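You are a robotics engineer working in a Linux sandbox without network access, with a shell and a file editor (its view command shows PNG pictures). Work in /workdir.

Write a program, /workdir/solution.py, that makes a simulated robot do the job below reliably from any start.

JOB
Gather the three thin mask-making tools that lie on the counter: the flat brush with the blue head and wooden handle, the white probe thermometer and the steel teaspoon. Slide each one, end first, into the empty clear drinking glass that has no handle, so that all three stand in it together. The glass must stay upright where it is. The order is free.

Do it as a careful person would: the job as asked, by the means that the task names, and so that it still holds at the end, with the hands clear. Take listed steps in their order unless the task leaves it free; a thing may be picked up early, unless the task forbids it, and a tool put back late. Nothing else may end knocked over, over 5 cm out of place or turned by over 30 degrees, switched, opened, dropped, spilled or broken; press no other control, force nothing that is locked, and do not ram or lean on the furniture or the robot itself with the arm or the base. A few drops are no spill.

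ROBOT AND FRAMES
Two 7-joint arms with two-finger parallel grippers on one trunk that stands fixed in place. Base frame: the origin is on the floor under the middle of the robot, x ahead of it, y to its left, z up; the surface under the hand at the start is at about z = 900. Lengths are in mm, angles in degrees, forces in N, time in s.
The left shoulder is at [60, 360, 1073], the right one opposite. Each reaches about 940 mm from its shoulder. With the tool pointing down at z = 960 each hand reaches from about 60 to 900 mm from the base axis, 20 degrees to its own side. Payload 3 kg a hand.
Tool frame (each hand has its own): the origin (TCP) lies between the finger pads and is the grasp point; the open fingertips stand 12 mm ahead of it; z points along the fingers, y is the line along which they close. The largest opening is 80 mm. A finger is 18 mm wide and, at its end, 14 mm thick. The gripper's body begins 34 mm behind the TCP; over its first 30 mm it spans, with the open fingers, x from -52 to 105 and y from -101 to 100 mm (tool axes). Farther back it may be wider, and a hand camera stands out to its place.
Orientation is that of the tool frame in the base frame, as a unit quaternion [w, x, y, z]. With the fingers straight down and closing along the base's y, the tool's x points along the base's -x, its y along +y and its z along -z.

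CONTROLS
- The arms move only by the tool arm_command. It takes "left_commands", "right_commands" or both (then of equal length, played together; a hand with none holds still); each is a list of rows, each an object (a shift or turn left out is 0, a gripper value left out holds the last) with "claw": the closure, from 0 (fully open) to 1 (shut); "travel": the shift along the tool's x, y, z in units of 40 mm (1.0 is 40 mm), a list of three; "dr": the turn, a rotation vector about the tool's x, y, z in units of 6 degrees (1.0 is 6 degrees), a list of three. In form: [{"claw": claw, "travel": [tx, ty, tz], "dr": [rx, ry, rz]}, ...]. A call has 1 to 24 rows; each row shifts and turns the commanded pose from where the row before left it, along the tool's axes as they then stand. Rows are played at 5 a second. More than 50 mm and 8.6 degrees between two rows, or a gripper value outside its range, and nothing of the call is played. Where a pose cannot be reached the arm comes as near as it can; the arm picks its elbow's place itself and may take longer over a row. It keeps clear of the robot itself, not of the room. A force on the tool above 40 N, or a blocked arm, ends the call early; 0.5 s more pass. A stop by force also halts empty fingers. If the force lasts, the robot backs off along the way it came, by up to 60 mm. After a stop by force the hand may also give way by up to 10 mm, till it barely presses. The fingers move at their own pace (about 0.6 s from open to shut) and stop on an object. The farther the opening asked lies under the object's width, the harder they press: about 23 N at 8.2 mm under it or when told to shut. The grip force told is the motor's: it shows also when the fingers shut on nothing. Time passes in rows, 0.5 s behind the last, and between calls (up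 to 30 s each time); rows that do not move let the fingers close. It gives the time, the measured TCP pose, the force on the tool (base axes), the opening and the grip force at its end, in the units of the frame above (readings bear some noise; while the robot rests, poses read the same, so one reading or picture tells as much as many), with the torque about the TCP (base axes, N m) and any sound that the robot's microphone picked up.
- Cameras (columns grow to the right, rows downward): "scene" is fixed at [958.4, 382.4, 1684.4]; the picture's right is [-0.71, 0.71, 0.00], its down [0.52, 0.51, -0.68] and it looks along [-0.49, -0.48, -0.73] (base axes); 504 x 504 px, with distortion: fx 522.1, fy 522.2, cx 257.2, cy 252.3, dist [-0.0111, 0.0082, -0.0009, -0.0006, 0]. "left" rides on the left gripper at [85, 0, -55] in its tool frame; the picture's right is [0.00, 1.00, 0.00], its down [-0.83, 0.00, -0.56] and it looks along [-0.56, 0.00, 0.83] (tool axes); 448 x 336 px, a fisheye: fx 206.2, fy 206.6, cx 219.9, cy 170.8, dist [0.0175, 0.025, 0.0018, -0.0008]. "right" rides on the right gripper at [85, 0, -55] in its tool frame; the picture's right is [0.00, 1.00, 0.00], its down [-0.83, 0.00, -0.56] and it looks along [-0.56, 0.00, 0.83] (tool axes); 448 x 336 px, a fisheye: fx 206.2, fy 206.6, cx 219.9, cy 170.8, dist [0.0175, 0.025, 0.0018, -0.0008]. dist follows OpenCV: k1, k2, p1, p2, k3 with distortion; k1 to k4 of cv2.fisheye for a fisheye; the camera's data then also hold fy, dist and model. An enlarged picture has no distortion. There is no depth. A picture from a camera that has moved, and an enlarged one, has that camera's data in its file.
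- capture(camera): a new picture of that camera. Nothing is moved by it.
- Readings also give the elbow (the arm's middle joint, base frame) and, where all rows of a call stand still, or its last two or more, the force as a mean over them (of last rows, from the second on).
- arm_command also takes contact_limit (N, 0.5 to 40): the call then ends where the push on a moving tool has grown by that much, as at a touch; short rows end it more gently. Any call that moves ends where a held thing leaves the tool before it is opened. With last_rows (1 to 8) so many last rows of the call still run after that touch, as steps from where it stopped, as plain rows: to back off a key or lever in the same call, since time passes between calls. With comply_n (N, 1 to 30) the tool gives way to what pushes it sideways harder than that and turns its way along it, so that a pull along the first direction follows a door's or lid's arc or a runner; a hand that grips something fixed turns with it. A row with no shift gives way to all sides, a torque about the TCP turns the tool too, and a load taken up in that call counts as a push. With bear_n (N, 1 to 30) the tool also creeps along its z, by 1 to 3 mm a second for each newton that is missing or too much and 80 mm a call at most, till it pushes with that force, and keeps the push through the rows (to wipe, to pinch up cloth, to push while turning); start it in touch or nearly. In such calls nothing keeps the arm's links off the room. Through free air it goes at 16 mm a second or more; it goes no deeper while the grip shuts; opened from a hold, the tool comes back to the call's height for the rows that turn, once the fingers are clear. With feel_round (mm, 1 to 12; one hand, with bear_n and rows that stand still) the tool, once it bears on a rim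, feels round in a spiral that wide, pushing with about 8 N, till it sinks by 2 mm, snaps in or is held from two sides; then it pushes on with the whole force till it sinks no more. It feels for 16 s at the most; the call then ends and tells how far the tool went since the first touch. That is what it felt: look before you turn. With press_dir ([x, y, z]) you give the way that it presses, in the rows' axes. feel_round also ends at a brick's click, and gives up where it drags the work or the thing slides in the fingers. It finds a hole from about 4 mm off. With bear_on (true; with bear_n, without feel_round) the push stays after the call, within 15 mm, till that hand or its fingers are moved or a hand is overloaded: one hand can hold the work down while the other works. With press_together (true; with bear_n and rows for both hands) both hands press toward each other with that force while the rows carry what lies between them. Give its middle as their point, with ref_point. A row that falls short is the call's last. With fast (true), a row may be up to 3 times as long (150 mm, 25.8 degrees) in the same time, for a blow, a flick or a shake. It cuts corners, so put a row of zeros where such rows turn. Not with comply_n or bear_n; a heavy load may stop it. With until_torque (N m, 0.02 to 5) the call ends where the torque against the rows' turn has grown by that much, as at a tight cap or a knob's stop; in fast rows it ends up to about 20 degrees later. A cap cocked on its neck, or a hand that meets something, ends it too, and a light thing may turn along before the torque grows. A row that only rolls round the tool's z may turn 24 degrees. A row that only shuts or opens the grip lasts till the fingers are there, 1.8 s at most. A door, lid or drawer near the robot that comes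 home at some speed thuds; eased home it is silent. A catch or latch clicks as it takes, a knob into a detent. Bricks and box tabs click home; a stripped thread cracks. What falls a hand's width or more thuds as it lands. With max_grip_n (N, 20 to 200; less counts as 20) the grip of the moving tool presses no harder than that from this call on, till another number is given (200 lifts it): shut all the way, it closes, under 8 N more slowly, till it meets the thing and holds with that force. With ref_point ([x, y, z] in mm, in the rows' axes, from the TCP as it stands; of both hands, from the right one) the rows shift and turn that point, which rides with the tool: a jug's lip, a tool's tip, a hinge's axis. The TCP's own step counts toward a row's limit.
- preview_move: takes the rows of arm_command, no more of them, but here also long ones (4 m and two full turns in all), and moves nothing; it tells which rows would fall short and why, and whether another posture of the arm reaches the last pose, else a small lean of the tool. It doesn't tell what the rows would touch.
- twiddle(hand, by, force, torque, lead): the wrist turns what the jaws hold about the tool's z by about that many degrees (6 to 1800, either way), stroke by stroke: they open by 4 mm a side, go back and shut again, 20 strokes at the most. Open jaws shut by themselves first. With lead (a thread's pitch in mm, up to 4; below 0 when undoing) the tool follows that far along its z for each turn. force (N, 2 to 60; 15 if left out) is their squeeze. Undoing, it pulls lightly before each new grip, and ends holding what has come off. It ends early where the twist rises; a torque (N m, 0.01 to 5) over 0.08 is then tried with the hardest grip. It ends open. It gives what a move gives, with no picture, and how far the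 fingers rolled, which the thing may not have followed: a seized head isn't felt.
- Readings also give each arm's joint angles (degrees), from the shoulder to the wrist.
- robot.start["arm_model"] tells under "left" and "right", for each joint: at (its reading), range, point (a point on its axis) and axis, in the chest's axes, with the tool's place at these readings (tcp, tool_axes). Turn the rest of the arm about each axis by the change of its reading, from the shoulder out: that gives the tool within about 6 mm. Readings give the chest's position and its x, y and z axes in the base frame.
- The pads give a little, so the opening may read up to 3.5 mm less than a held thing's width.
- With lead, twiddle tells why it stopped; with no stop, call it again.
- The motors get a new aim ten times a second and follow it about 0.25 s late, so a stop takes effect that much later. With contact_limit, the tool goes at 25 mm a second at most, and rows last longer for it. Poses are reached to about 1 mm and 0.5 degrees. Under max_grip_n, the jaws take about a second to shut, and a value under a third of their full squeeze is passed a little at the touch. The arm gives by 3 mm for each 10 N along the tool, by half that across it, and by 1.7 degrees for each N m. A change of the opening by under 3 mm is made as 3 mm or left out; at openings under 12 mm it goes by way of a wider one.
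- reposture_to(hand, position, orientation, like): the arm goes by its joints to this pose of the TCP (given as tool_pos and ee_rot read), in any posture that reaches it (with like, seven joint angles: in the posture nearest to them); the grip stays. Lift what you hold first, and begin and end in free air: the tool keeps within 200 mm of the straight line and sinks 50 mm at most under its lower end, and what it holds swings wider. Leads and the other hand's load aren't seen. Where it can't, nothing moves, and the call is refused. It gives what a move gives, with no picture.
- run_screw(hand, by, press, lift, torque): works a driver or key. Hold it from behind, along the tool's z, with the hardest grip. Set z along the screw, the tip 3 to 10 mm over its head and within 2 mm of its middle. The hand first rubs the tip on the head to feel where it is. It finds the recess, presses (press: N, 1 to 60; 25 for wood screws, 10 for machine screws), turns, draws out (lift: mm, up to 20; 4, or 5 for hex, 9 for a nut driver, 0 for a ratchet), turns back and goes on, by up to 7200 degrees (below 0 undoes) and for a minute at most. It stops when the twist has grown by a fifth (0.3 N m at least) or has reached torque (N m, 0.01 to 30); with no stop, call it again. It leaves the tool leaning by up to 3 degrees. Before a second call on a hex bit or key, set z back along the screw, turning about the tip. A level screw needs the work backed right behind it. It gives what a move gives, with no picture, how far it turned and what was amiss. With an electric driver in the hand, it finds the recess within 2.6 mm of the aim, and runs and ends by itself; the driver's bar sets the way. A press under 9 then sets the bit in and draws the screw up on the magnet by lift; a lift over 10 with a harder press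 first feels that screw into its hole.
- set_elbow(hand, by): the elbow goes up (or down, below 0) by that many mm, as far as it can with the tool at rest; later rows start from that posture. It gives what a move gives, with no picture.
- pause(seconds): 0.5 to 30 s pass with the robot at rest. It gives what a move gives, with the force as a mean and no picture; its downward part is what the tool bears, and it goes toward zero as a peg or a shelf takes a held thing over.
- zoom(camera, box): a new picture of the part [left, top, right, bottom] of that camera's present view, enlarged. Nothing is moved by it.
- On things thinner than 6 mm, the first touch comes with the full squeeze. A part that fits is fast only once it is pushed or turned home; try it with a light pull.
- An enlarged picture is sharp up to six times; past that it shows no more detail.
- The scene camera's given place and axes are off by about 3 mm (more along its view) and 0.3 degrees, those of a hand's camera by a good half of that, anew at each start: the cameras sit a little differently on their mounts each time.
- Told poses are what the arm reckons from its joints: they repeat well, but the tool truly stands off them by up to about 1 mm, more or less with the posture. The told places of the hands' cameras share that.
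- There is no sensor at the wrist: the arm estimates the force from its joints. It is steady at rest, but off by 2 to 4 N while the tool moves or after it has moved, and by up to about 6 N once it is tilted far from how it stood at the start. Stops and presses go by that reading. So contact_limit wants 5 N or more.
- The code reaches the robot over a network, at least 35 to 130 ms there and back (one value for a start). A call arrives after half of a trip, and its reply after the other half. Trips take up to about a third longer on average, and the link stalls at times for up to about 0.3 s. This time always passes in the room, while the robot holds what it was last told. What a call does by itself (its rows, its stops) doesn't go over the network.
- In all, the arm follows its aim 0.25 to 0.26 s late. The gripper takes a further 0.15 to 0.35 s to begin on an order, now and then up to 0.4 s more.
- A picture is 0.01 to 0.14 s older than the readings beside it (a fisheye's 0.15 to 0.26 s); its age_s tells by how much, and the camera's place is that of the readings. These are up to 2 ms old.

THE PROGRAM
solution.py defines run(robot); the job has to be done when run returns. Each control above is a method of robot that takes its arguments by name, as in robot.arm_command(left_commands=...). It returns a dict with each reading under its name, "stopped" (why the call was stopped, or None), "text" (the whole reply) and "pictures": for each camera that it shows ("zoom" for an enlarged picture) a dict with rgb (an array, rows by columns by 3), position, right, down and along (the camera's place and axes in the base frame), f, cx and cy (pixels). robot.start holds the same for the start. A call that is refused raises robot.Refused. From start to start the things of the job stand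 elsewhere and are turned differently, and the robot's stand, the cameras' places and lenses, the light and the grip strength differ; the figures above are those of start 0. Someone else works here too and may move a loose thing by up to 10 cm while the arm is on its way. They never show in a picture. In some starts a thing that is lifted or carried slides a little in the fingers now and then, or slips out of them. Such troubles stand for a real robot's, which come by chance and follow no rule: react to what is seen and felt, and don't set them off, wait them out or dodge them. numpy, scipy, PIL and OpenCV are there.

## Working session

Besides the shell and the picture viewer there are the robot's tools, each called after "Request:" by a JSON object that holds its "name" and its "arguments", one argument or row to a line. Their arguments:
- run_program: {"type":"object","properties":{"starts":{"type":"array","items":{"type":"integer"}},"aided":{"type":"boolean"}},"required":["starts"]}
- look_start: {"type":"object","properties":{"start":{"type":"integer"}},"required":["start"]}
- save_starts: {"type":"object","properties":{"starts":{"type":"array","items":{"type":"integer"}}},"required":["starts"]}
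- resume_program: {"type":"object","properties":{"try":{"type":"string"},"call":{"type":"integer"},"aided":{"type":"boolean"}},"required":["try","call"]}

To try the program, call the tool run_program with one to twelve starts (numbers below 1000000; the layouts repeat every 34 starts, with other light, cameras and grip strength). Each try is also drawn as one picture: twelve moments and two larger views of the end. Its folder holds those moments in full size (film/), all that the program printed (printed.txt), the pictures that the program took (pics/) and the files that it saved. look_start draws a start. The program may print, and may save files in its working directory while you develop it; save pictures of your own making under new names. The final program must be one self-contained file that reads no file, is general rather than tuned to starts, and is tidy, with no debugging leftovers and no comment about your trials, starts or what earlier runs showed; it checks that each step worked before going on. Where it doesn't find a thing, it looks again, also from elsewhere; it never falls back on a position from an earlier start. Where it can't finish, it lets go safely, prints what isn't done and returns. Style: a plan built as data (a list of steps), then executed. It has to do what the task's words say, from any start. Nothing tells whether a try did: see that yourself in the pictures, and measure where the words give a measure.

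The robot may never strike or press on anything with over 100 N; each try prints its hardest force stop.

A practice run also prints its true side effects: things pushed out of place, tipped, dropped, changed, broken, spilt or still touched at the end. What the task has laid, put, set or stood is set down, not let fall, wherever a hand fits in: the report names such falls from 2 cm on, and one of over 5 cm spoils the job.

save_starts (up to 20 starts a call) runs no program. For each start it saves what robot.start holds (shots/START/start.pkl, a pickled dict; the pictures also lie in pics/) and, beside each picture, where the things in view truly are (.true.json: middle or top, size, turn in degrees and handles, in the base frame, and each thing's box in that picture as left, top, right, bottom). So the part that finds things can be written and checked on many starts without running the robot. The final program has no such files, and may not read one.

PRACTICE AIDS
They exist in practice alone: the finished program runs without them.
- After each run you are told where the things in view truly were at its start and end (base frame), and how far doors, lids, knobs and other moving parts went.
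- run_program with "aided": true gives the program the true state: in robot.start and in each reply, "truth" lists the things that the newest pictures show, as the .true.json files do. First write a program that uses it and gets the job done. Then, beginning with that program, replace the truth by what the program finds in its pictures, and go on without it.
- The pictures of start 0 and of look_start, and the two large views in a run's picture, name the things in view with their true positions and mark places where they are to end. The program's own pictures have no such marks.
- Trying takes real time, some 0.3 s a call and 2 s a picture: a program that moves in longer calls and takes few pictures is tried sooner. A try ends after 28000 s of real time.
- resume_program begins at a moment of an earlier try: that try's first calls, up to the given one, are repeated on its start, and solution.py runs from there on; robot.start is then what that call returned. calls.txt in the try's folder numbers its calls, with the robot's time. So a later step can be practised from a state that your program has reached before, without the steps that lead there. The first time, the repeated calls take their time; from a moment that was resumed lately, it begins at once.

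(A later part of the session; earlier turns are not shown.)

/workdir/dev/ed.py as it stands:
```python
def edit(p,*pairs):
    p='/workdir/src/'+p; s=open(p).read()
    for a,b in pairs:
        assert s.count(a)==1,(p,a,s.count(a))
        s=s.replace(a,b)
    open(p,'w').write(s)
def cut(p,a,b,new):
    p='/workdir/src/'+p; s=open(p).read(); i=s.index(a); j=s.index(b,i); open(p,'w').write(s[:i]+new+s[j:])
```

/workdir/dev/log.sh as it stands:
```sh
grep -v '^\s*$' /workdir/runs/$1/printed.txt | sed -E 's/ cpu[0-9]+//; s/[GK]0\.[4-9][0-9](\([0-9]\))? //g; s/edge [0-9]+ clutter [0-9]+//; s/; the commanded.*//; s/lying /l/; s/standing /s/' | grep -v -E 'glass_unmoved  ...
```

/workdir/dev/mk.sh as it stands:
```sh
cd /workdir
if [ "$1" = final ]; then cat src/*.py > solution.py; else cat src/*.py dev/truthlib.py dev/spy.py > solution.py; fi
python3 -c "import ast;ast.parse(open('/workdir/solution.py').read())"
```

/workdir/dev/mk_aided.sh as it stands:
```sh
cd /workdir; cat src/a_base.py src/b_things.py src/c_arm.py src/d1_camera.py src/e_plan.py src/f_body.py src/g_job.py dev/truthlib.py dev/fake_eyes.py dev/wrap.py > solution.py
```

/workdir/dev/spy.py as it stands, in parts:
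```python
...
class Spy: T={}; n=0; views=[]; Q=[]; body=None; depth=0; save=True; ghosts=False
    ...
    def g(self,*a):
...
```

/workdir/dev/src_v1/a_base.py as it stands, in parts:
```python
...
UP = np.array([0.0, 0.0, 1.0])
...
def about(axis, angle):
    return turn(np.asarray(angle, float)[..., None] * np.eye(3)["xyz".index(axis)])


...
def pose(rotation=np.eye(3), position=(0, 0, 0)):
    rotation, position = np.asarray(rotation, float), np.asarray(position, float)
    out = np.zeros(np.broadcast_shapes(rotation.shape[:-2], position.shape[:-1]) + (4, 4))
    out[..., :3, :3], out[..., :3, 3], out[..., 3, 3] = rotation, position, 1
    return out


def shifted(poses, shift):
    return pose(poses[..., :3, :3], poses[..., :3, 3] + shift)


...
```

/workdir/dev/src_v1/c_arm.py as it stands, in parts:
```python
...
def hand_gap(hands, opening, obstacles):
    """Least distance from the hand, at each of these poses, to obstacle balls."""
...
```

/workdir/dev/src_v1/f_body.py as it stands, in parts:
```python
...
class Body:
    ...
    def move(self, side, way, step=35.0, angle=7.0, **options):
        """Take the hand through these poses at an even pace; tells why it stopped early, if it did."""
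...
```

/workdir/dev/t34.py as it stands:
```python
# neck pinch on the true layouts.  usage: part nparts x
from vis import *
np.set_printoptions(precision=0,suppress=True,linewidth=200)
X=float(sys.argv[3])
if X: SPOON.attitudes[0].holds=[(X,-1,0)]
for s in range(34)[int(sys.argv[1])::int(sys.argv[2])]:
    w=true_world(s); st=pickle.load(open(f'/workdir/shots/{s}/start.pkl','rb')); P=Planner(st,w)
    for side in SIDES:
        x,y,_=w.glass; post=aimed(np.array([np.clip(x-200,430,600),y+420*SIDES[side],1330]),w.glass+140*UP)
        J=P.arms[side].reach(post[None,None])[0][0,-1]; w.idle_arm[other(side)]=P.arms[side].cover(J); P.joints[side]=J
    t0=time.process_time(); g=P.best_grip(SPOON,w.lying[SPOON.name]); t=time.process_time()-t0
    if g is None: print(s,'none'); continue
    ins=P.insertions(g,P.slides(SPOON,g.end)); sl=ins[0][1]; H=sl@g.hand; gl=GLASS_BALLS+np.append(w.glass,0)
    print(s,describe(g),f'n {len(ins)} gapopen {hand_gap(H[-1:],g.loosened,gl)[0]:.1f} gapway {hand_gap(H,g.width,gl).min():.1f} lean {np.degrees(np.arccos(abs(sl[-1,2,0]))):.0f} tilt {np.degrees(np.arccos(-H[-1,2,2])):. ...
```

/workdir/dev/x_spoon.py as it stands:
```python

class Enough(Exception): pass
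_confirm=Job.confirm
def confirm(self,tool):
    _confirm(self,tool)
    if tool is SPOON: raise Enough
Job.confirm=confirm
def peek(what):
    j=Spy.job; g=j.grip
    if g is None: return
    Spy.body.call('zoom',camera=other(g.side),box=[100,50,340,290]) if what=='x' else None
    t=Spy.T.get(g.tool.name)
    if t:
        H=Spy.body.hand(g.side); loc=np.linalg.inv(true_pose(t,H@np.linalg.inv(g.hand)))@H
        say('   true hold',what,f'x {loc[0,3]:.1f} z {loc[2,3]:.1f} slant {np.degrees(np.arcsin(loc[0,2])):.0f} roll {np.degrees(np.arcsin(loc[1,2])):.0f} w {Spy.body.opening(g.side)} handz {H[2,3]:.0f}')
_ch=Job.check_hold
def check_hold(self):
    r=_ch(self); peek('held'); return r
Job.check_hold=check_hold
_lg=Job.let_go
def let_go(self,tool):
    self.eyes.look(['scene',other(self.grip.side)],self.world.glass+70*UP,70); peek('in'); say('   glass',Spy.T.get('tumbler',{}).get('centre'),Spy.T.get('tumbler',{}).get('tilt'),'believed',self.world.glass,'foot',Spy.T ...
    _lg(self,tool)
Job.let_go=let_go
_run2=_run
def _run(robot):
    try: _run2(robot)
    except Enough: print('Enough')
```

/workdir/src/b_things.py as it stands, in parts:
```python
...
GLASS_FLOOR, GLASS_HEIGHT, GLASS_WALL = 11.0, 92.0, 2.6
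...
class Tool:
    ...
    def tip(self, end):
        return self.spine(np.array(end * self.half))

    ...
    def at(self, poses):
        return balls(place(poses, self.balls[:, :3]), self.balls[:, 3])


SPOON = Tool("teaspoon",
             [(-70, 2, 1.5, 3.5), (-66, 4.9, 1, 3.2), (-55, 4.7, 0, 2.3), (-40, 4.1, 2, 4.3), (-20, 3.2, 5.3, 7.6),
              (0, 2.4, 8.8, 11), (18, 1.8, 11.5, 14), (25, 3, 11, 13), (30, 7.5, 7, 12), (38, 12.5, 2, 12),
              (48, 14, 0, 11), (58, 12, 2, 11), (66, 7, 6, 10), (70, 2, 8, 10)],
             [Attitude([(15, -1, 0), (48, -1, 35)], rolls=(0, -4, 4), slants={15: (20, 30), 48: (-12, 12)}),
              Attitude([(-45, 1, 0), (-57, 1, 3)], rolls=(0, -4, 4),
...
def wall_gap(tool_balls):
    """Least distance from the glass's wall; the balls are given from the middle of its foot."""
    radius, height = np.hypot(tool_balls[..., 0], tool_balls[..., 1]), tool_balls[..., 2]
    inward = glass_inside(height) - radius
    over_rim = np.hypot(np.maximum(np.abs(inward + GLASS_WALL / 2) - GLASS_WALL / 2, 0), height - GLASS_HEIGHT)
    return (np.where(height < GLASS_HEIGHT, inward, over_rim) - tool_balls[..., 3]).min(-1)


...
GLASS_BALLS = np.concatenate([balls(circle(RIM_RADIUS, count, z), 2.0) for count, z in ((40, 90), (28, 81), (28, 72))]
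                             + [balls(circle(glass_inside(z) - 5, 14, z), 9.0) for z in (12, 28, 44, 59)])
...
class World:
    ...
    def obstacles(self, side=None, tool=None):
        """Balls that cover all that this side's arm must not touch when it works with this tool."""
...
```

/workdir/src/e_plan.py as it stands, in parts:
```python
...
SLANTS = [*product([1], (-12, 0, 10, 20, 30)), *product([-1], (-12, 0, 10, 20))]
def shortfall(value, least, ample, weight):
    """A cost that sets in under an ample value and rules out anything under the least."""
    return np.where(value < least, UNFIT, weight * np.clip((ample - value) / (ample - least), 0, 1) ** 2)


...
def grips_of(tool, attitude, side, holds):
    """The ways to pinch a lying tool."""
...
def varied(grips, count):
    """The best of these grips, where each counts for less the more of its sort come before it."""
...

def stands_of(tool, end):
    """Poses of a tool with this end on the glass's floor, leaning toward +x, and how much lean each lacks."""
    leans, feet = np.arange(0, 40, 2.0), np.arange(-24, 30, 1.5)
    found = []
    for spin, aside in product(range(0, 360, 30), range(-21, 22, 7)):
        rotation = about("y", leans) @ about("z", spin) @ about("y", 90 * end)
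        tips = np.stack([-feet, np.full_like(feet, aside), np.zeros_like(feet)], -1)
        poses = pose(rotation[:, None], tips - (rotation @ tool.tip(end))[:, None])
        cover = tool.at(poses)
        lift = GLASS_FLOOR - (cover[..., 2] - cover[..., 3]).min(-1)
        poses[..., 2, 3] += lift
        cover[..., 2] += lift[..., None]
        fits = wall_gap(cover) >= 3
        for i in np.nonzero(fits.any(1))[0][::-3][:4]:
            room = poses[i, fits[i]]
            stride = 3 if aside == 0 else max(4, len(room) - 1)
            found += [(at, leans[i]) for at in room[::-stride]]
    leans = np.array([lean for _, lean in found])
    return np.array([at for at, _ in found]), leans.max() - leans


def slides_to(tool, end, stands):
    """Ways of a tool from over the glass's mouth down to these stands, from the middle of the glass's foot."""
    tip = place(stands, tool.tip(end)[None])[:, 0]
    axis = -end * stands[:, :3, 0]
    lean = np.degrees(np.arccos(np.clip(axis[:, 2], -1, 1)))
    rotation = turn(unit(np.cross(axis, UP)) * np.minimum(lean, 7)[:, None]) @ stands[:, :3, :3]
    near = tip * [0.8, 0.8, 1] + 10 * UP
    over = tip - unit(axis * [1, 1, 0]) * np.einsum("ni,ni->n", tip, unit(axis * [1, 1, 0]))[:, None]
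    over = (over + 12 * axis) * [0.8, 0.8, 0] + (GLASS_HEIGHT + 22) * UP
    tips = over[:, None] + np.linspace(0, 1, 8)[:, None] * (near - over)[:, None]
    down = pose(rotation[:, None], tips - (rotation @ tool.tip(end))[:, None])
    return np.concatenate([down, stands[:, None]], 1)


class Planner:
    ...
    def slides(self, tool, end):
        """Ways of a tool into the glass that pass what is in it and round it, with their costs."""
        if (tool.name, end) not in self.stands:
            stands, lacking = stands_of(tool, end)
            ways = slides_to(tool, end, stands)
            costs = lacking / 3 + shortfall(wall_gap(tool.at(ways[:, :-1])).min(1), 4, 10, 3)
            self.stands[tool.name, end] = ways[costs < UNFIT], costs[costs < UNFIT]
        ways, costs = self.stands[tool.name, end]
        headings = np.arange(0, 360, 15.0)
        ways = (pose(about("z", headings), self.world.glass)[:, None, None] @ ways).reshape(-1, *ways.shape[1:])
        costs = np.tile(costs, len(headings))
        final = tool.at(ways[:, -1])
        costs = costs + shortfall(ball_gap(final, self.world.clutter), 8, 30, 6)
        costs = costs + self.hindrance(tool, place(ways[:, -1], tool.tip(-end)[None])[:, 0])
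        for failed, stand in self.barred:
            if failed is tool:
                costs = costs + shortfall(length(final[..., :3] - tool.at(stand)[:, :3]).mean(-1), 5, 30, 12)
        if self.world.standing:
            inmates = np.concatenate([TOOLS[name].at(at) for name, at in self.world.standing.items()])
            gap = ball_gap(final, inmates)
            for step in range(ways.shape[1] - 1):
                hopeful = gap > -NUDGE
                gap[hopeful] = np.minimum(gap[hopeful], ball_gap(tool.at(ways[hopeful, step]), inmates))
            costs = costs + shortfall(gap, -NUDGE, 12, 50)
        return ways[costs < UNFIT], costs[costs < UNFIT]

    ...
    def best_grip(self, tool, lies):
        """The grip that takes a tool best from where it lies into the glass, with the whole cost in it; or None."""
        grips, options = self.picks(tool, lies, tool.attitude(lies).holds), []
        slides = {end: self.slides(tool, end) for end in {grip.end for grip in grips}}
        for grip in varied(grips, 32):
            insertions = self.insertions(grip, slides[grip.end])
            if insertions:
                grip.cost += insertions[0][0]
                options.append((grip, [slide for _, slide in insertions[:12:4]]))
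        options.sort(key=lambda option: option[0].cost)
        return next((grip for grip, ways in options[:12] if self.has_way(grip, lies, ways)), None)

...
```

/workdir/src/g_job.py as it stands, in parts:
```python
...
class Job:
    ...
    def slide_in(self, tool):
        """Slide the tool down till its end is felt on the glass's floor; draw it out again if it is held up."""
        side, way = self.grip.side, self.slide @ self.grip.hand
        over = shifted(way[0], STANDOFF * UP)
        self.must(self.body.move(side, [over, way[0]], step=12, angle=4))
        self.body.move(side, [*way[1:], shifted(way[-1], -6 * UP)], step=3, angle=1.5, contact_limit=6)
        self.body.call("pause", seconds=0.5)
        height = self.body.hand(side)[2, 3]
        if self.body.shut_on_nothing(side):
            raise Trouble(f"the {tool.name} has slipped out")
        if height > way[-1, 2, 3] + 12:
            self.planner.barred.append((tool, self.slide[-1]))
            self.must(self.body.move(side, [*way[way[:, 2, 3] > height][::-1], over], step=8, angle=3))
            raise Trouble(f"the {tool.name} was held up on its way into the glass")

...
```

Request:
{"name": "run_program", "arguments": {
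  "starts": [62,76,52,50],
  "aided": true
}}

```text
start 62: the program ran to its end; ended at 116 s after 64 calls; force stops 0; side effects: none; picture: runs/040_start62/film.png
truly, at the start (base frame, mm): flat brush middle [682.0, -149.0, 906.0], turned 2.0 degrees; tumbler middle [714.0, -61.0, 946.0], turned 27.0 degrees; probe thermometer middle [865.0, -145.0, 907.0], turned 86.0 degrees; teaspoon middle [705.0, 219.0, 907.0], turned -149.0 degrees
truly, at the end (base frame, mm): flat brush middle [682.0, -149.0, 906.0], turned 2.0 degrees; tumbler middle [714.0, -61.0, 946.0], turned 27.0 degrees; probe thermometer middle [865.0, -145.0, 907.0], turned 86.0 degrees; teaspoon middle [724.0, -61.0, 969.0], turned 1.0 degrees
truly, parts that move: left cupboard door turns from 0 (shut) to 108 (open) degrees: 0 at the start, 0 to 0 on the way, 0 at the end

start 76: the program ran to its end; ended at 105 s after 64 calls; force stops 0; side effects: none; picture: runs/040_start76/film.png
truly, at the start (base frame, mm): flat brush middle [808.0, -54.0, 906.0], turned 92.0 degrees; tumbler middle [655.0, 38.0, 946.0], turned -159.0 degrees; probe thermometer middle [725.0, -306.0, 907.0], turned -49.0 degrees; teaspoon middle [627.0, 337.0, 907.0], turned -121.0 degrees; blender lid middle [855.0, 250.0, 922.0], turned -90.0 degrees
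truly, at the end (base frame, mm): flat brush middle [808.0, -54.0, 906.0], turned 92.0 degrees; tumbler middle [655.0, 38.0, 946.0], turned -159.0 degrees; probe thermometer middle [725.0, -306.0, 907.0], turned -49.0 degrees; teaspoon middle [665.0, 38.0, 969.0], turned 15.0 degrees
truly, parts that move: left cupboard door turns from 0 (shut) to 108 (open) degrees: 0 at the start, 0 to 0 on the way, 0 at the end

start 52: the program ran to its end; ended at 114 s after 64 calls; force stops 0; side effects: none; picture: runs/040_start52/film.png
truly, at the start (base frame, mm): flat brush middle [793.0, -242.0, 906.0], turned 75.0 degrees; tumbler middle [679.0, 58.0, 946.0], turned 85.0 degrees; probe thermometer middle [605.0, -318.0, 907.0], turned 137.0 degrees; teaspoon middle [730.0, 409.0, 907.0], turned 90.0 degrees; blender lid middle [855.0, 300.0, 922.0], turned -90.0 degrees
truly, at the end (base frame, mm): flat brush middle [793.0, -242.0, 906.0], turned 75.0 degrees; tumbler middle [679.0, 58.0, 946.0], turned 85.0 degrees; probe thermometer middle [605.0, -318.0, 907.0], turned 137.0 degrees; teaspoon middle [689.0, 59.0, 969.0], turned 2.0 degrees
truly, parts that move: left cupboard door turns from 0 (shut) to 108 (open) degrees: 0 at the start, 0 to 0 on the way, 0 at the end

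start 50: the program ran to its end; ended at 114 s after 70 calls; force stops 0; side effects: none; picture: runs/040_start50/film.png
truly, at the start (base frame, mm): flat brush middle [782.0, -264.0, 906.0], turned 83.0 degrees; tumbler middle [701.0, 77.0, 946.0], turned 163.0 degrees; probe thermometer middle [621.0, -103.0, 907.0], turned 93.0 degrees; teaspoon middle [623.0, 422.0, 907.0], turned 60.0 degrees
truly, at the end (base frame, mm): flat brush middle [782.0, -264.0, 906.0], turned 83.0 degrees; tumbler middle [701.0, 77.0, 946.0], turned 163.0 degrees; probe thermometer middle [621.0, -103.0, 907.0], turned 93.0 degrees; teaspoon middle [710.0, 76.0, 969.0], turned -13.0 degrees
truly, parts that move: left cupboard door turns from 0 (shut) to 108 (open) degrees: 0 at the start, 0 to 0 on the way, 0 at the end
```

```bash
cd /workdir && for s in 62 76 52 50; do echo == $s; sh dev/log.sh 040_start$s; cat runs/040_start$s/touch.txt | tail -1 | cut -c1-200; done
```

```text
== 62
    5 00 survey True flat 0.67(3) probe0.47(3) teasp0.44(2) glass(3) l3 s0 
   69 02 look_again  teasp0.56(2) 
   77 03 straddled True teasp0.44(2) 
   81 04 look_at_held True teasp0.49(3) l x=15 end=-1 cam=1 slant=29 r w5 tipmoved 2 tiperr [-0.  2.  2.]
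   81    true hold held x 16.2 z 15.7 slant -29 roll -0 w 5.1 handz 961
   90 06 look_at_held True teasp0.52(3) l x=15 end=-1 cam=1 slant=26 r w5 tipmoved 6 tiperr [-3.  3. 13.]
   90    true hold held x 11.9 z 16.0 slant -16 roll 38 w 4.8 handz 1130
  106    true hold in x 13.9 z 16.9 slant -25 roll 8 w 4.8 handz 992
  106    glass [714.0, -61.0, 946.0] 0 believed [713. -63. 900.] foot [911.0, 1039.0]
  116 07 inspect_glass  teasp0.49(3) glass(3) l2 s1
Enough
104 left teasp z 992.1 planned 993.4 F [0.6, 1.7, -0.3] stopped in row 15 (left hand): the force on the tool changed by as much as was asked; the commanded pose now lies on the row's line, as far alon
== 76
    4 00 survey True G0.71(11) flat 0.67(4) probe0.40(6) teasp0.42(4) glass(2) l3 s0 
   59 02 look_again  teasp0.51(2) 
   68 03 straddled True teasp0.43(1) 
   71 04 look_at_held True teasp0.54(4) l x=15 end=-1 cam=1 slant=31 r w6 tipmoved 6 tiperr [-2. -1.  5.]
   71    true hold held x 16.0 z 16.3 slant -30 roll -3 w 5.7 handz 961
   80 06 look_at_held True teasp0.52(4) l x=15 end=-1 cam=1 slant=27 r w5 tipmoved 7 tiperr [-4.  2. 11.]
   80    true hold held x 14.2 z 17.1 slant -21 roll 24 w 4.9 handz 1128
   95    true hold in x 14.3 z 17.1 slant -19 roll -28 w 4.9 handz 989
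   95    glass [655.0, 38.0, 946.0] 0 believed [657.  37. 900.] foot [911.0, 1030.0]
  105 07 inspect_glass  teasp0.51(2) glass(2) l2 s1
Enough
94 left teasp z 988.6 planned 992.1 F [-0.2, 1.0, 4.6] None
== 52
    4 00 survey True G0.77(10) flat 0.66(1) probe0.53(2) teasp0.45(1) glass(1) l3 s0 
   66 02 look_again  teasp0.49(1) 
   74 03 straddled True teasp0.44(2) 
   77 04 look_at_held True teasp0.55(1) l x=15 end=-1 cam=1 slant=31 r w6 tipmoved 2 tiperr [-1. -1.  0.]
   77    true hold held x 17.3 z 16.7 slant -31 roll 1 w 5.5 handz 962
   83 06 look_at_held True teasp0.53(1) l x=15 end=-1 cam=1 slant=30 r w6 tipmoved 3 tiperr [ 1. -1. -1.]
   83    true hold held x 16.4 z 16.1 slant -30 roll 2 w 5.5 handz 1130
  100    true hold in x 15.6 z 16.0 slant -28 roll 15 w 5.1 handz 995
  100    glass [679.0, 58.0, 946.0] 0 believed [679.  59. 900.] foot [910.0, 1044.0]
  114 07 inspect_glass  teasp0.48(1) glass(1) l2 s1
Enough
98 left teasp z 995.1 planned 995.8 F [0.4, 1.6, 2.7] stopped in row 15 (left hand): the force on the tool changed by as much as was asked; the commanded pose now lies on the row's line, as far along 
== 50
    4 00 survey True flat 0.66(5) probe0.50(3) teasp0.37(6) glass(4) l3 s0 
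   66 02 look_again  teasp0.47(3) 
   74 03 straddled True teasp0.44(4) 
   77 04 look_at_held True teasp0.49(5) l x=15 end=-1 cam=1 slant=29 r w5 tipmoved 7 tiperr [-4. -3.  1.]
   77    true hold held x 14.2 z 16.7 slant -30 roll -11 w 4.6 handz 962
   83 06 look_at_held True teasp0.48(3) l x=15 end=-1 cam=1 slant=30 r w4 tipmoved 2 tiperr [-2. -3.  2.]
   83    true hold held x 15.1 z 16.7 slant -30 roll -9 w 4.4 handz 1124
   88 08 look_at_held True teasp0.45(3) l x=15 end=-1 cam=1 slant=30 r w5 tipmoved 1 tiperr [-7. -3. 13.]
   88    true hold held x 13.3 z 14.7 slant -21 roll -48 w 4.6 handz 1129
  103    true hold in x 13.5 z 16.6 slant -30 roll 1 w 4.4 handz 994
  103    glass [701.0, 77.0, 946.0] 0 believed [704.  76. 900.] foot [910.0, 1045.0]
  113 09 inspect_glass  teasp0.49(4) glass(2) l2 s1
Enough
102 left teasp z 994.3 planned 994.9 F [-2.7, 2.1, -1.4] stopped in row 15 (left hand): the force on the tool changed by as much as was asked; the commanded pose now lies on the row's line, as far alo
```

```bash
cd /workdir/dev && export OMP_NUM_THREADS=1 OPENBLAS_NUM_THREADS=1 && cat > t38.py <<'E'
from vis import *
tool=SPOON; att=tool.attitudes[0]; att.slants={}
leans,feet=np.arange(0,38,2.0),np.arange(-6,31,1.5)
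rot=about('y',leans)@about('y',-90); tips=np.stack([-feet,0*feet,0*feet],-1)
P=pose(rot[:,None],tips-(rot@tool.tip(-1))[:,None]); c=tool.at(P); P[...,2,3]+=GLASS_FLOOR-(c[...,2]-c[...,3]).min(-1)
for sl in (0,10,20,30):
  for x in (9,12,15,17):
    SLANTS[:]=[(1,sl)]; g=next(grips_of(tool,att,'left',[(x,-1,0)])); row=f'slant {sl:2d} x {x:2d} '
    for h in (0,4,8,12):
        Q=shifted(P,h*UP); G=np.where(wall_gap(tool.at(Q))>=3,hand_gap(Q@g.hand,14.5,GLASS_BALLS),np.nan); i,j=np.unravel_index(np.nanargmax(G),G.shape)
        row+=f'| h{h} {G[i,j]:4.1f} ln{leans[i]:2.0f} f{feet[j]:3.0f} '
    print(row)
E
python3 t38.py
```

```text
slant  0 x  9 | h0 -2.0 ln 0 f -6 | h4 -1.1 ln34 f 20 | h8  1.5 ln34 f 24 | h12  4.9 ln32 f 26 
slant  0 x 12 | h0 -2.0 ln 0 f -6 | h4  0.6 ln36 f 28 | h8  3.7 ln32 f 27 | h12  7.4 ln30 f 24 
slant  0 x 15 | h0 -0.6 ln36 f 26 | h4  2.5 ln24 f 27 | h8  6.0 ln30 f 22 | h12  9.4 ln28 f 22 
slant  0 x 17 | h0  0.7 ln20 f 22 | h4  3.9 ln18 f 21 | h8  7.6 ln30 f 26 | h12 10.7 ln26 f 22 
slant 10 x  9 | h0  1.4 ln32 f 18 | h4  3.0 ln26 f 16 | h8  6.4 ln26 f 16 | h12  8.7 ln20 f  8 
slant 10 x 12 | h0  2.2 ln32 f 21 | h4  5.2 ln24 f 15 | h8  8.0 ln20 f  9 | h12 10.5 ln16 f  4 
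slant 10 x 15 | h0  4.0 ln24 f 12 | h4  7.3 ln22 f 12 | h8  9.7 ln18 f  8 | h12 12.5 ln16 f  9 
slant 10 x 17 | h0  5.5 ln22 f 14 | h4  8.3 ln20 f 10 | h8 10.9 ln16 f  6 | h12 13.9 ln14 f  6 
slant 20 x  9 | h0  3.8 ln28 f 15 | h4  6.4 ln18 f  4 | h8  8.2 ln14 f -2 | h12 10.5 ln16 f  3 
slant 20 x 12 | h0  5.8 ln20 f  9 | h4  7.6 ln14 f -2 | h8  9.7 ln16 f  3 | h12 12.6 ln18 f  9 
slant 20 x 15 | h0  7.0 ln16 f  3 | h4  9.0 ln16 f  3 | h8 11.5 ln14 f  2 | h12 14.4 ln12 f  3 
slant 20 x 17 | h0  7.9 ln14 f  0 | h4 10.0 ln16 f  4 | h8 13.0 ln16 f  8 | h12 15.8 ln12 f  6 
slant 30 x  9 | h0  6.2 ln28 f 18 | h4  7.4 ln18 f  8 | h8  9.9 ln18 f  8 | h12 12.8 ln16 f  6 
slant 30 x 12 | h0  6.7 ln12 f -3 | h4  8.9 ln16 f  4 | h8 11.9 ln16 f  6 | h12 14.8 ln16 f 10 
slant 30 x 15 | h0  8.0 ln18 f  9 | h4 10.8 ln16 f  6 | h8 13.7 ln14 f  4 | h12 15.8 ln 8 f  2 
slant 30 x 17 | h0  9.2 ln14 f  2 | h4 12.1 ln16 f  8 | h8 15.0 ln14 f  9 | h12 16.6 ln 6 f  2 
```

```bash
cd /workdir/dev && export OMP_NUM_THREADS=1 OPENBLAS_NUM_THREADS=1 && python3 - <<'E'
from ed import *
edit('b_things.py',("slants={15: (20, 30)","slants={15: (10, 30)"))
cut('e_plan.py',"def stands_of(tool, end):","def slides_to(",'''def stands_of(tool, end):
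    """Poses of a tool with this end on the glass's floor, leaning toward +x, and their costs.

    The fingers follow a short tool into the glass's mouth. To leave them room there, it may also stand nearer the
    middle, or stop just short of the floor.
    """
    leans, feet = np.arange(0, 40, 2.0), np.arange(-24, 30, 1.5)
    found = []
    for spin, aside in product(range(0, 360, 30), range(-21, 22, 7)):
        rotation = about("y", leans) @ about("z", spin) @ about("y", 90 * end)
        tips = np.stack([-feet, np.full_like(feet, aside), np.zeros_like(feet)], -1)
        poses = pose(rotation[:, None], tips - (rotation @ tool.tip(end))[:, None])
        cover = tool.at(poses)
        lift = GLASS_FLOOR - (cover[..., 2] - cover[..., 3]).min(-1)
        poses[..., 2, 3] += lift
        cover[..., 2] += lift[..., None]
        fits = wall_gap(cover) >= 3
        for i in np.nonzero(fits.any(1))[0][::-3][:4]:
            room = poses[i, fits[i]]
            if aside == 0 and tool.half < GLASS_HEIGHT:
                found += [(shifted(at, over * UP), over - leans[i] / 3) for at in room[::-3] for over in (0, 6)]
            else:
                found += [(at, -leans[i] / 3) for at in (room[[0, -1]] if len(room) > 4 else room[-1:])]
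    stands, costs = map(np.array, zip(*found))
    return stands, costs - costs.min()


''')
edit('e_plan.py',
("""            stands, lacking = stands_of(tool, end)
""","""            stands, costs = stands_of(tool, end)
"""),
("costs = lacking / 3 + shortfall(","costs = costs + shortfall("),
("""        for grip in varied(grips, 32):
            insertions""","""        for tried, grip in enumerate(varied(grips, 64)):
            if options and tried >= 32:
                break
            insertions"""))
edit('g_job.py',
("""        self.body.move(side, [*way[1:], shifted(way[-1], -6 * UP)], step=3, angle=1.5, contact_limit=6)
""","""        deeper = shifted(way[-1], np.outer((-3, -6), UP))
        deeper = deeper[hand_gap(deeper, self.grip.loosened, self.world.obstacles(side, tool)) > 3]
        self.body.move(side, [*way[1:], *deeper], step=3, angle=1.5, contact_limit=6)
"""))
E
sed -i 's/f.t{t:.0f}.,flush/f"foot {(lambda c:(c[:,2]-c[:,3]).min())(SPOON.at(sl[-1]))-TOP:.0f} t{t:.0f}",flush/' t34.py
(timeout 570 python3 t34.py 0 2 0 > a.txt &  timeout 570 python3 t34.py 1 2 0 > b.txt; wait); cat a.txt b.txt | sort -n | grep -v "slant=30 roll=0 .*foot 11"; cat a.txt b.txt | wc -l
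```

```text
5 l x=15 end=-1 cam=1 slant=10 roll=0 c=18.8 n 104 gapopen 7.0 gapway 9.4 lean 30 tilt 50 tcp [ 8.  2. 97.] foot 17 t2
9 l x=15 end=-1 cam=-1 slant=20 roll=0 c=16.3 n 92 gapopen 6.4 gapway 9.1 lean 24 tilt 46 tcp [ 5.  0. 95.] foot 11 t8
10 l x=15 end=-1 cam=1 slant=20 roll=0 c=19.6 n 78 gapopen 6.2 gapway 9.1 lean 24 tilt 46 tcp [ 4. -2. 95.] foot 11 t11
11 l x=15 end=-1 cam=-1 slant=10 roll=0 c=19.5 n 62 gapopen 7.0 gapway 9.4 lean 30 tilt 50 tcp [ 7.  4. 97.] foot 17 t7
12 l x=15 end=-1 cam=1 slant=10 roll=0 c=18.0 n 35 gapopen 7.0 gapway 9.4 lean 30 tilt 50 tcp [ 7. -4. 97.] foot 17 t7
23 l x=15 end=-1 cam=1 slant=30 roll=3 c=17.0 n 102 gapopen 7.5 gapway 10.9 lean 24 tilt 36 tcp [ 4.  1. 98.] foot 11 t11
26 l x=15 end=-1 cam=1 slant=20 roll=0 c=16.7 n 119 gapopen 6.4 gapway 9.1 lean 24 tilt 46 tcp [ 5.  0. 95.] foot 11 t8
34
```

```bash
cd /workdir && sh dev/mk.sh && cat dev/x_spoon.py >> solution.py && python3 -c "import ast;ast.parse(open('solution.py').read())"
```

```text
(no output)
```

Request:
{"name": "run_program", "arguments": {
  "starts": [73,46,45,43,49,57],
  "aided": true
}}

```text
start 73: the program ran to its end; ended at 129 s after 80 calls; force stops 0; side effects: none; picture: runs/041_start73/film.png
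truly, at the start (base frame, mm): flat brush middle [803.0, -89.0, 906.0], turned 43.0 degrees; tumbler middle [788.0, 76.0, 946.0], turned -20.0 degrees; probe thermometer middle [792.0, -448.0, 907.0], turned -148.0 degrees; teaspoon middle [785.0, 220.0, 907.0], turned -98.0 degrees
truly, at the end (base frame, mm): flat brush middle [803.0, -89.0, 906.0], turned 43.0 degrees; tumbler middle [788.0, 76.0, 946.0], turned -20.0 degrees; probe thermometer middle [792.0, -448.0, 907.0], turned -148.0 degrees; teaspoon middle [797.0, 81.0, 969.0], turned 14.0 degrees
truly, parts that move: blender speed dial turns from 0 (shut) to 100 (open) degrees: 0 at the start, 0 to 0 on the way, 0 at the end

start 46: the program ran to its end; ended at 109 s after 63 calls; force stops 0; side effects: none; picture: runs/041_start46/film.png
truly, at the start (base frame, mm): flat brush middle [737.0, -301.0, 906.0], turned -64.0 degrees; tumbler middle [657.0, 221.0, 946.0], turned 118.0 degrees; probe thermometer middle [606.0, -353.0, 907.0], turned -62.0 degrees; teaspoon middle [764.0, 399.0, 907.0], turned -25.0 degrees; blender lid middle [855.0, 250.0, 922.0], turned -90.0 degrees
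truly, at the end (base frame, mm): flat brush middle [737.0, -301.0, 906.0], turned -64.0 degrees; tumbler middle [657.0, 221.0, 946.0], turned 118.0 degrees; probe thermometer middle [606.0, -353.0, 907.0], turned -62.0 degrees; teaspoon middle [667.0, 219.0, 969.0], turned -29.0 degrees
truly, parts that move: blender speed dial turns from 0 (shut) to 100 (open) degrees: 0 at the start, 0 to 0 on the way, 0 at the end

start 45: the program ran to its end; ended at 112 s after 64 calls; force stops 0; side effects: none; picture: runs/041_start45/film.png
truly, at the start (base frame, mm): flat brush middle [574.0, -294.0, 906.0], turned -103.0 degrees; tumbler middle [581.0, -35.0, 946.0], turned 127.0 degrees; probe thermometer middle [777.0, -92.0, 907.0], turned 97.0 degrees; teaspoon middle [715.0, 217.0, 907.0], turned 52.0 degrees
truly, at the end (base frame, mm): flat brush middle [574.0, -294.0, 906.0], turned -103.0 degrees; tumbler middle [581.0, -35.0, 946.0], turned 127.0 degrees; probe thermometer middle [777.0, -92.0, 907.0], turned 97.0 degrees; teaspoon middle [590.0, -31.0, 969.0], turned 32.0 degrees
truly, parts that move: blender speed dial turns from 0 (shut) to 100 (open) degrees: 0 at the start, 0 to 0 on the way, 0 at the end; left cupboard door turns from 0 (shut) to 108 (open) degrees: 0 at the start, 0 to 0 on the way, 0 at the end

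start 43: the program ran to its end; ended at 289 s after 159 calls; force stops 0; side effects: none; picture: runs/041_start43/film.png
truly, at the start (base frame, mm): flat brush middle [568.0, -308.0, 906.0], turned 75.0 degrees; tumbler middle [647.0, -23.0, 946.0], turned 66.0 degrees; probe thermometer middle [741.0, -279.0, 907.0], turned 87.0 degrees; teaspoon middle [705.0, 340.0, 907.0], turned 33.0 degrees; blender lid middle [855.0, 200.0, 922.0], turned -90.0 degrees
truly, at the end (base frame, mm): flat brush middle [568.0, -308.0, 906.0], turned 75.0 degrees; tumbler middle [647.0, -23.0, 946.0], turned 66.0 degrees; probe thermometer middle [741.0, -279.0, 907.0], turned 87.0 degrees; teaspoon middle [653.0, -30.0, 969.0], turned -46.0 degrees
truly, parts that move: blender speed dial turns from 0 (shut) to 100 (open) degrees: 0 at the start, 0 to 0 on the way, 0 at the end

start 49: the program ran to its end; ended at 201 s after 104 calls; force stops 0; side effects: none; picture: runs/041_start49/film.png
truly, at the start (base frame, mm): flat brush middle [687.0, 10.0, 906.0], turned -58.0 degrees; tumbler middle [847.0, -32.0, 946.0], turned -101.0 degrees; probe thermometer middle [683.0, -364.0, 907.0], turned 17.0 degrees; teaspoon middle [608.0, 215.0, 907.0], turned -86.0 degrees
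truly, at the end (base frame, mm): flat brush middle [687.0, 10.0, 906.0], turned -58.0 degrees; tumbler middle [847.0, -32.0, 946.0], turned -101.0 degrees; probe thermometer middle [683.0, -364.0, 907.0], turned 17.0 degrees; teaspoon middle [858.0, -27.0, 969.0], turned -9.0 degrees
truly, parts that move: left cupboard door turns from 0 (shut) to 108 (open) degrees: 0 at the start, 0 to 0 on the way, 0 at the end; inner ring knob turns from 0 (shut) to 150 (open) degrees: 0 at the start, 0 to 0 on the way, 0 at the end; blender speed dial turns from 0 (shut) to 100 (open) degrees: 0 at the start, 0 to 0 on the way, 0 at the end

start 57: the program ran to its end; ended at 152 s after 79 calls; force stops 0; side effects: none; picture: runs/041_start57/film.png
truly, at the start (base frame, mm): flat brush middle [551.0, -60.0, 906.0], turned 93.0 degrees; tumbler middle [654.0, 50.0, 946.0], turned -115.0 degrees; probe thermometer middle [713.0, -127.0, 907.0], turned 134.0 degrees; teaspoon middle [724.0, 358.0, 907.0], turned -103.0 degrees; blender lid middle [855.0, 250.0, 922.0], turned -90.0 degrees; blender jug middle [961.0, -167.0, 1011.0], turned -15.0 degrees
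truly, at the end (base frame, mm): flat brush middle [551.0, -60.0, 906.0], turned 93.0 degrees; tumbler middle [654.0, 50.0, 946.0], turned -115.0 degrees; probe thermometer middle [713.0, -127.0, 907.0], turned 134.0 degrees; teaspoon middle [660.0, 58.0, 969.0], turned 47.0 degrees
truly, parts that move: blender speed dial turns from 0 (shut) to 100 (open) degrees: 0 at the start, 0 to 0 on the way, 0 at the end; left cupboard door turns from 0 (shut) to 108 (open) degrees: 0 at the start, 0 to 0 on the way, 0 at the end
```

```bash
cd /workdir && for s in 73 46 45 43 49 57; do echo == $s; sh dev/log.sh 041_start$s | grep -v "survey\|look_again\|Enough"; cat runs/041_start$s/touch.txt | tail -1 | cut -c1-80; done
```

```text
== 73
   67 03 straddled False  
   92 06 straddled True teasp0.39(1) 
   95 07 look_at_held True teasp0.44(3) l x=15 end=-1 cam=1 slant=29 r w5 tipmoved 4 tiperr [ 1.  1. -2.]
   95    true hold held x 16.7 z 17.3 slant -29 roll 18 w 4.6 handz 963
  104 09 look_at_held True teasp0.42(5) l x=15 end=-1 cam=1 slant=27 r w5 tipmoved 4 tiperr [-1. -6.  5.]
  104    true hold held x 13.2 z 17.8 slant -20 roll -39 w 4.6 handz 1131
  119    true hold in x 14.1 z 19.3 slant -19 roll -28 w 4.6 handz 994
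  119    glass [788.0, 76.0, 946.0] 0 believed [786.  77. 900.] foot [911.0, 1038.0]
  128 10 inspect_glass  teasp0.43(2) glass(2) l2 s1
118 left teasp z 993.7 planned 998.6 F [3.2, -0.1, 1.8] None
== 46
   75 03 straddled True teasp0.43(3) 
   78 04 look_at_held True teasp0.51(1) l x=15 end=-1 cam=1 slant=9 ro w5 tipmoved 3 tiperr [ 1. -2. -0.]
   78    true hold held x 13.2 z 15.6 slant -9 roll -10 w 4.8 handz 960
   84 06 look_at_held True teasp0.46(2) l x=15 end=-1 cam=1 slant=10 r w5 tipmoved 2 tiperr [ 2. -2. -0.]
   84    true hold held x 14.0 z 15.2 slant -10 roll -9 w 4.8 handz 1126
   99    true hold in x 12.6 z 15.4 slant -2 roll -42 w 4.8 handz 996
   99    glass [657.0, 221.0, 946.0] 0 believed [656. 221. 900.] foot [913.0, 1047.0]
  108 07 inspect_glass  teasp0.49(2) glass(1) l2 s1
98 left teasp z 996.3 planned 999.8 F [0.6, 0.7, -1.6] None
== 45
   74 03 straddled True teasp0.36(1) 
   77 04 look_at_held True teasp0.51(3) l x=15 end=-1 cam=-1 slant=10  w5 tipmoved 2 tiperr [-2.  2.  2.]
   77    true hold held x 14.2 z 14.5 slant -10 roll 1 w 5.2 handz 960
   84 06 look_at_held True teasp0.47(3) l x=15 end=-1 cam=-1 slant=11  w5 tipmoved 2 tiperr [ 0.  4. 16.]
   84    true hold held x 12.8 z 15.1 slant -0 roll -43 w 5.0 handz 1129
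   99    true hold in x 11.9 z 15.4 slant -3 roll 32 w 5.0 handz 993
   99    glass [581.0, -35.0, 946.0] 0 believed [582. -36. 900.] foot [913.0, 1040.0]
  111 07 inspect_glass  teasp0.48(1) glass(1) l2 s1
98 left teasp z 992.6 planned 999.0 F [1.3, 1.0, 2.2] None
== 43
   76 03 straddled True teasp0.33(2) 
   79   STOP stopped in row 4 (left hand): the held thing left the tool
Trouble: stopped in row 4 (left hand): the held thing left the tool
  168 08 straddled True teasp0.42(1) 
  170 09 look_at_held True teasp0.44(7) l x=15 end=-1 cam=1 slant=19 r w5 tipmoved 7 tiperr [-4.  2.  6.]
  170    true hold held x 13.8 z 16.5 slant -19 roll 11 w 4.8 handz 962
  177   STOP stopped in row 14 (left hand): the held thing left the tool
Trouble: stopped in row 14 (left hand): the held thing left the tool
  253 13 straddled True teasp0.45(1) 
  256 14 look_at_held True teasp0.52(4) l x=15 end=-1 cam=1 slant=21 r w5 tipmoved 4 tiperr [-1. -1.  4.]
  256    true hold held x 16.2 z 15.1 slant -20 roll 3 w 5.4 handz 961
  263 16 look_at_held True teasp0.42(2) l x=15 end=-1 cam=1 slant=19 r w5 tipmoved 2 tiperr [-4. -4. 11.]
  263    true hold held x 15.0 z 15.8 slant -12 roll -36 w 5.4 handz 1129
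  279    true hold in x 14.8 z 16.2 slant -11 roll -25 w 5.4 handz 987
  279    glass [647.0, -23.0, 946.0] 0 believed [649. -26. 900.] foot [911.0, 1028.0]
  289 17 inspect_glass  teasp0.50(5) glass(4) l2 s1
278 left teasp z 986.8 planned 989.8 F [-0.6, 0.1, 3.6] None
== 49
   84 03 straddled True teasp0.43(4) 
   87   STOP stopped in row 4 (left hand): the held thing left the tool
Trouble: stopped in row 4 (left hand): the held thing left the tool
  163 07 straddled True teasp0.46(2) 
  166 08 look_at_held True teasp0.55(3) r x=15 end=-1 cam=1 slant=34 r w4 tipmoved 15 tiperr [-0. -1.  4.]
  166    true hold held x 15.8 z 24.0 slant -32 roll -9 w 4.0 handz 963
  174 10 look_at_held True teasp0.48(2) r x=15 end=-1 cam=1 slant=32 r w4 tipmoved 4 tiperr [2. 2. 1.]
  174    true hold held x 17.1 z 23.1 slant -33 roll -2 w 4.0 handz 1134
  191    true hold in x 16.2 z 23.2 slant -30 roll -1 w 4.0 handz 995
  191    glass [847.0, -32.0, 946.0] 0 believed [848. -29. 900.] foot [907.0, 1041.0]
  200 11 inspect_glass  teasp0.43(2) glass(3) l2 s1
190 right teasp z 995.3 planned 999.1 F [1.3, -0.6, 3.3] None
== 57
  109 05 straddled True teasp0.35(1) 
  112 06 look_at_held True teasp0.50(3) l x=15 end=-1 cam=-1 slant=10  w5 tipmoved 3 tiperr [-2. -2.  3.]
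  112    true hold held x 14.9 z 16.2 slant -9 roll 9 w 4.7 handz 962
  124 08 look_at_held True teasp0.41(4) l x=15 end=-1 cam=-1 slant=9 r w5 tipmoved 2 tiperr [-1. -1. 13.]
  124    true hold held x 12.6 z 15.7 slant -2 roll 42 w 4.7 handz 1131
  141    true hold in x 12.9 z 15.4 slant -4 roll 35 w 4.7 handz 994
  141    glass [654.0, 50.0, 946.0] 0 believed [656.  52. 900.] foot [913.0, 1042.0]
  151 09 inspect_glass  teasp0.45(3) glass(3) l2 s1
140 left teasp z 994.2 planned 1001.0 F [0.2, -0.6, 2.3] None
```

```bash
cd /workdir && for s in 73 57; do echo == $s; sh dev/log.sh 041_start$s | head -8; done; cat dev/showlog.py | head -30; head -3 runs/041_start73/touch.txt | cut -c1-100
```

```text
== 73
    5 00 survey True flat 0.69(2) probe0.48(5) teasp0.52(2) glass(2) l3 s0 
   59 02 look_again  teasp0.51(1) 
   67 03 straddled False  
   70 04 look_again  teasp0.42(2) 
   84 05 look_again  teasp0.43(3) 
   92 06 straddled True teasp0.39(1) 
   95 07 look_at_held True teasp0.44(3) l x=15 end=-1 cam=1 slant=29 r w5 tipmoved 4 tiperr [ 1.  1. -2.]
   95    true hold held x 16.7 z 17.3 slant -29 roll 18 w 4.6 handz 963
== 57
    5 00 survey True flat 0.67(3) probe0.53(4) teasp0.50(2) glass(2) l3 s0 
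   75 02 look_again  teasp0.54(45) 
   83 03 look_again  teasp0.54(3) 
  100 04 look_again  teasp0.46(2) 
  109 05 straddled True teasp0.35(1) 
  112 06 look_at_held True teasp0.50(3) l x=15 end=-1 cam=-1 slant=10  w5 tipmoved 3 tiperr [-2. -2.  3.]
  112    true hold held x 14.9 z 16.2 slant -9 roll 9 w 4.7 handz 962
  124 08 look_at_held True teasp0.41(4) l x=15 end=-1 cam=-1 slant=9 r w5 tipmoved 2 tiperr [-1. -1. 13.]
import sys,pickle,numpy as np,cv2
# usage: showlog.py out size cols files...
out,size,cols=sys.argv[1],int(sys.argv[2]),int(sys.argv[3]); ims=[]
for f in sys.argv[4:]:
    sel=None
    if ':' in f: f,sel=f.split(':'); sel=[int(x) for x in sel.split(',')]
    d=pickle.load(open(f,'rb'))
    for i,(c,p,sh) in enumerate(d['views']):
        if sel and i not in sel: continue
        im=cv2.resize(np.ascontiguousarray(p['rgb'][...,::-1]),(size,size),interpolation=cv2.INTER_AREA)
        cv2.putText(im,f"{f.split('start')[-1][:-4]} {i} {c}",(3,14),0,0.45,(0,0,255),1); ims.append(im)
while len(ims)%cols: ims.append(ims[0]*0)
cv2.imwrite(out,np.vstack([np.hstack(ims[i:i+cols]) for i in range(0,len(ims),cols)]))
63 left None z 933.8 planned 0.0 F [2.4, -1.6, 0.7] None
64 left None z 918.0 planned 0.0 F [0.4, -3.2, -0.2] None
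67 left None z 913.7 planned 0.0 F [0.6, -0.8, 2.0] stopped in row 9 (left hand): the force on the t
```

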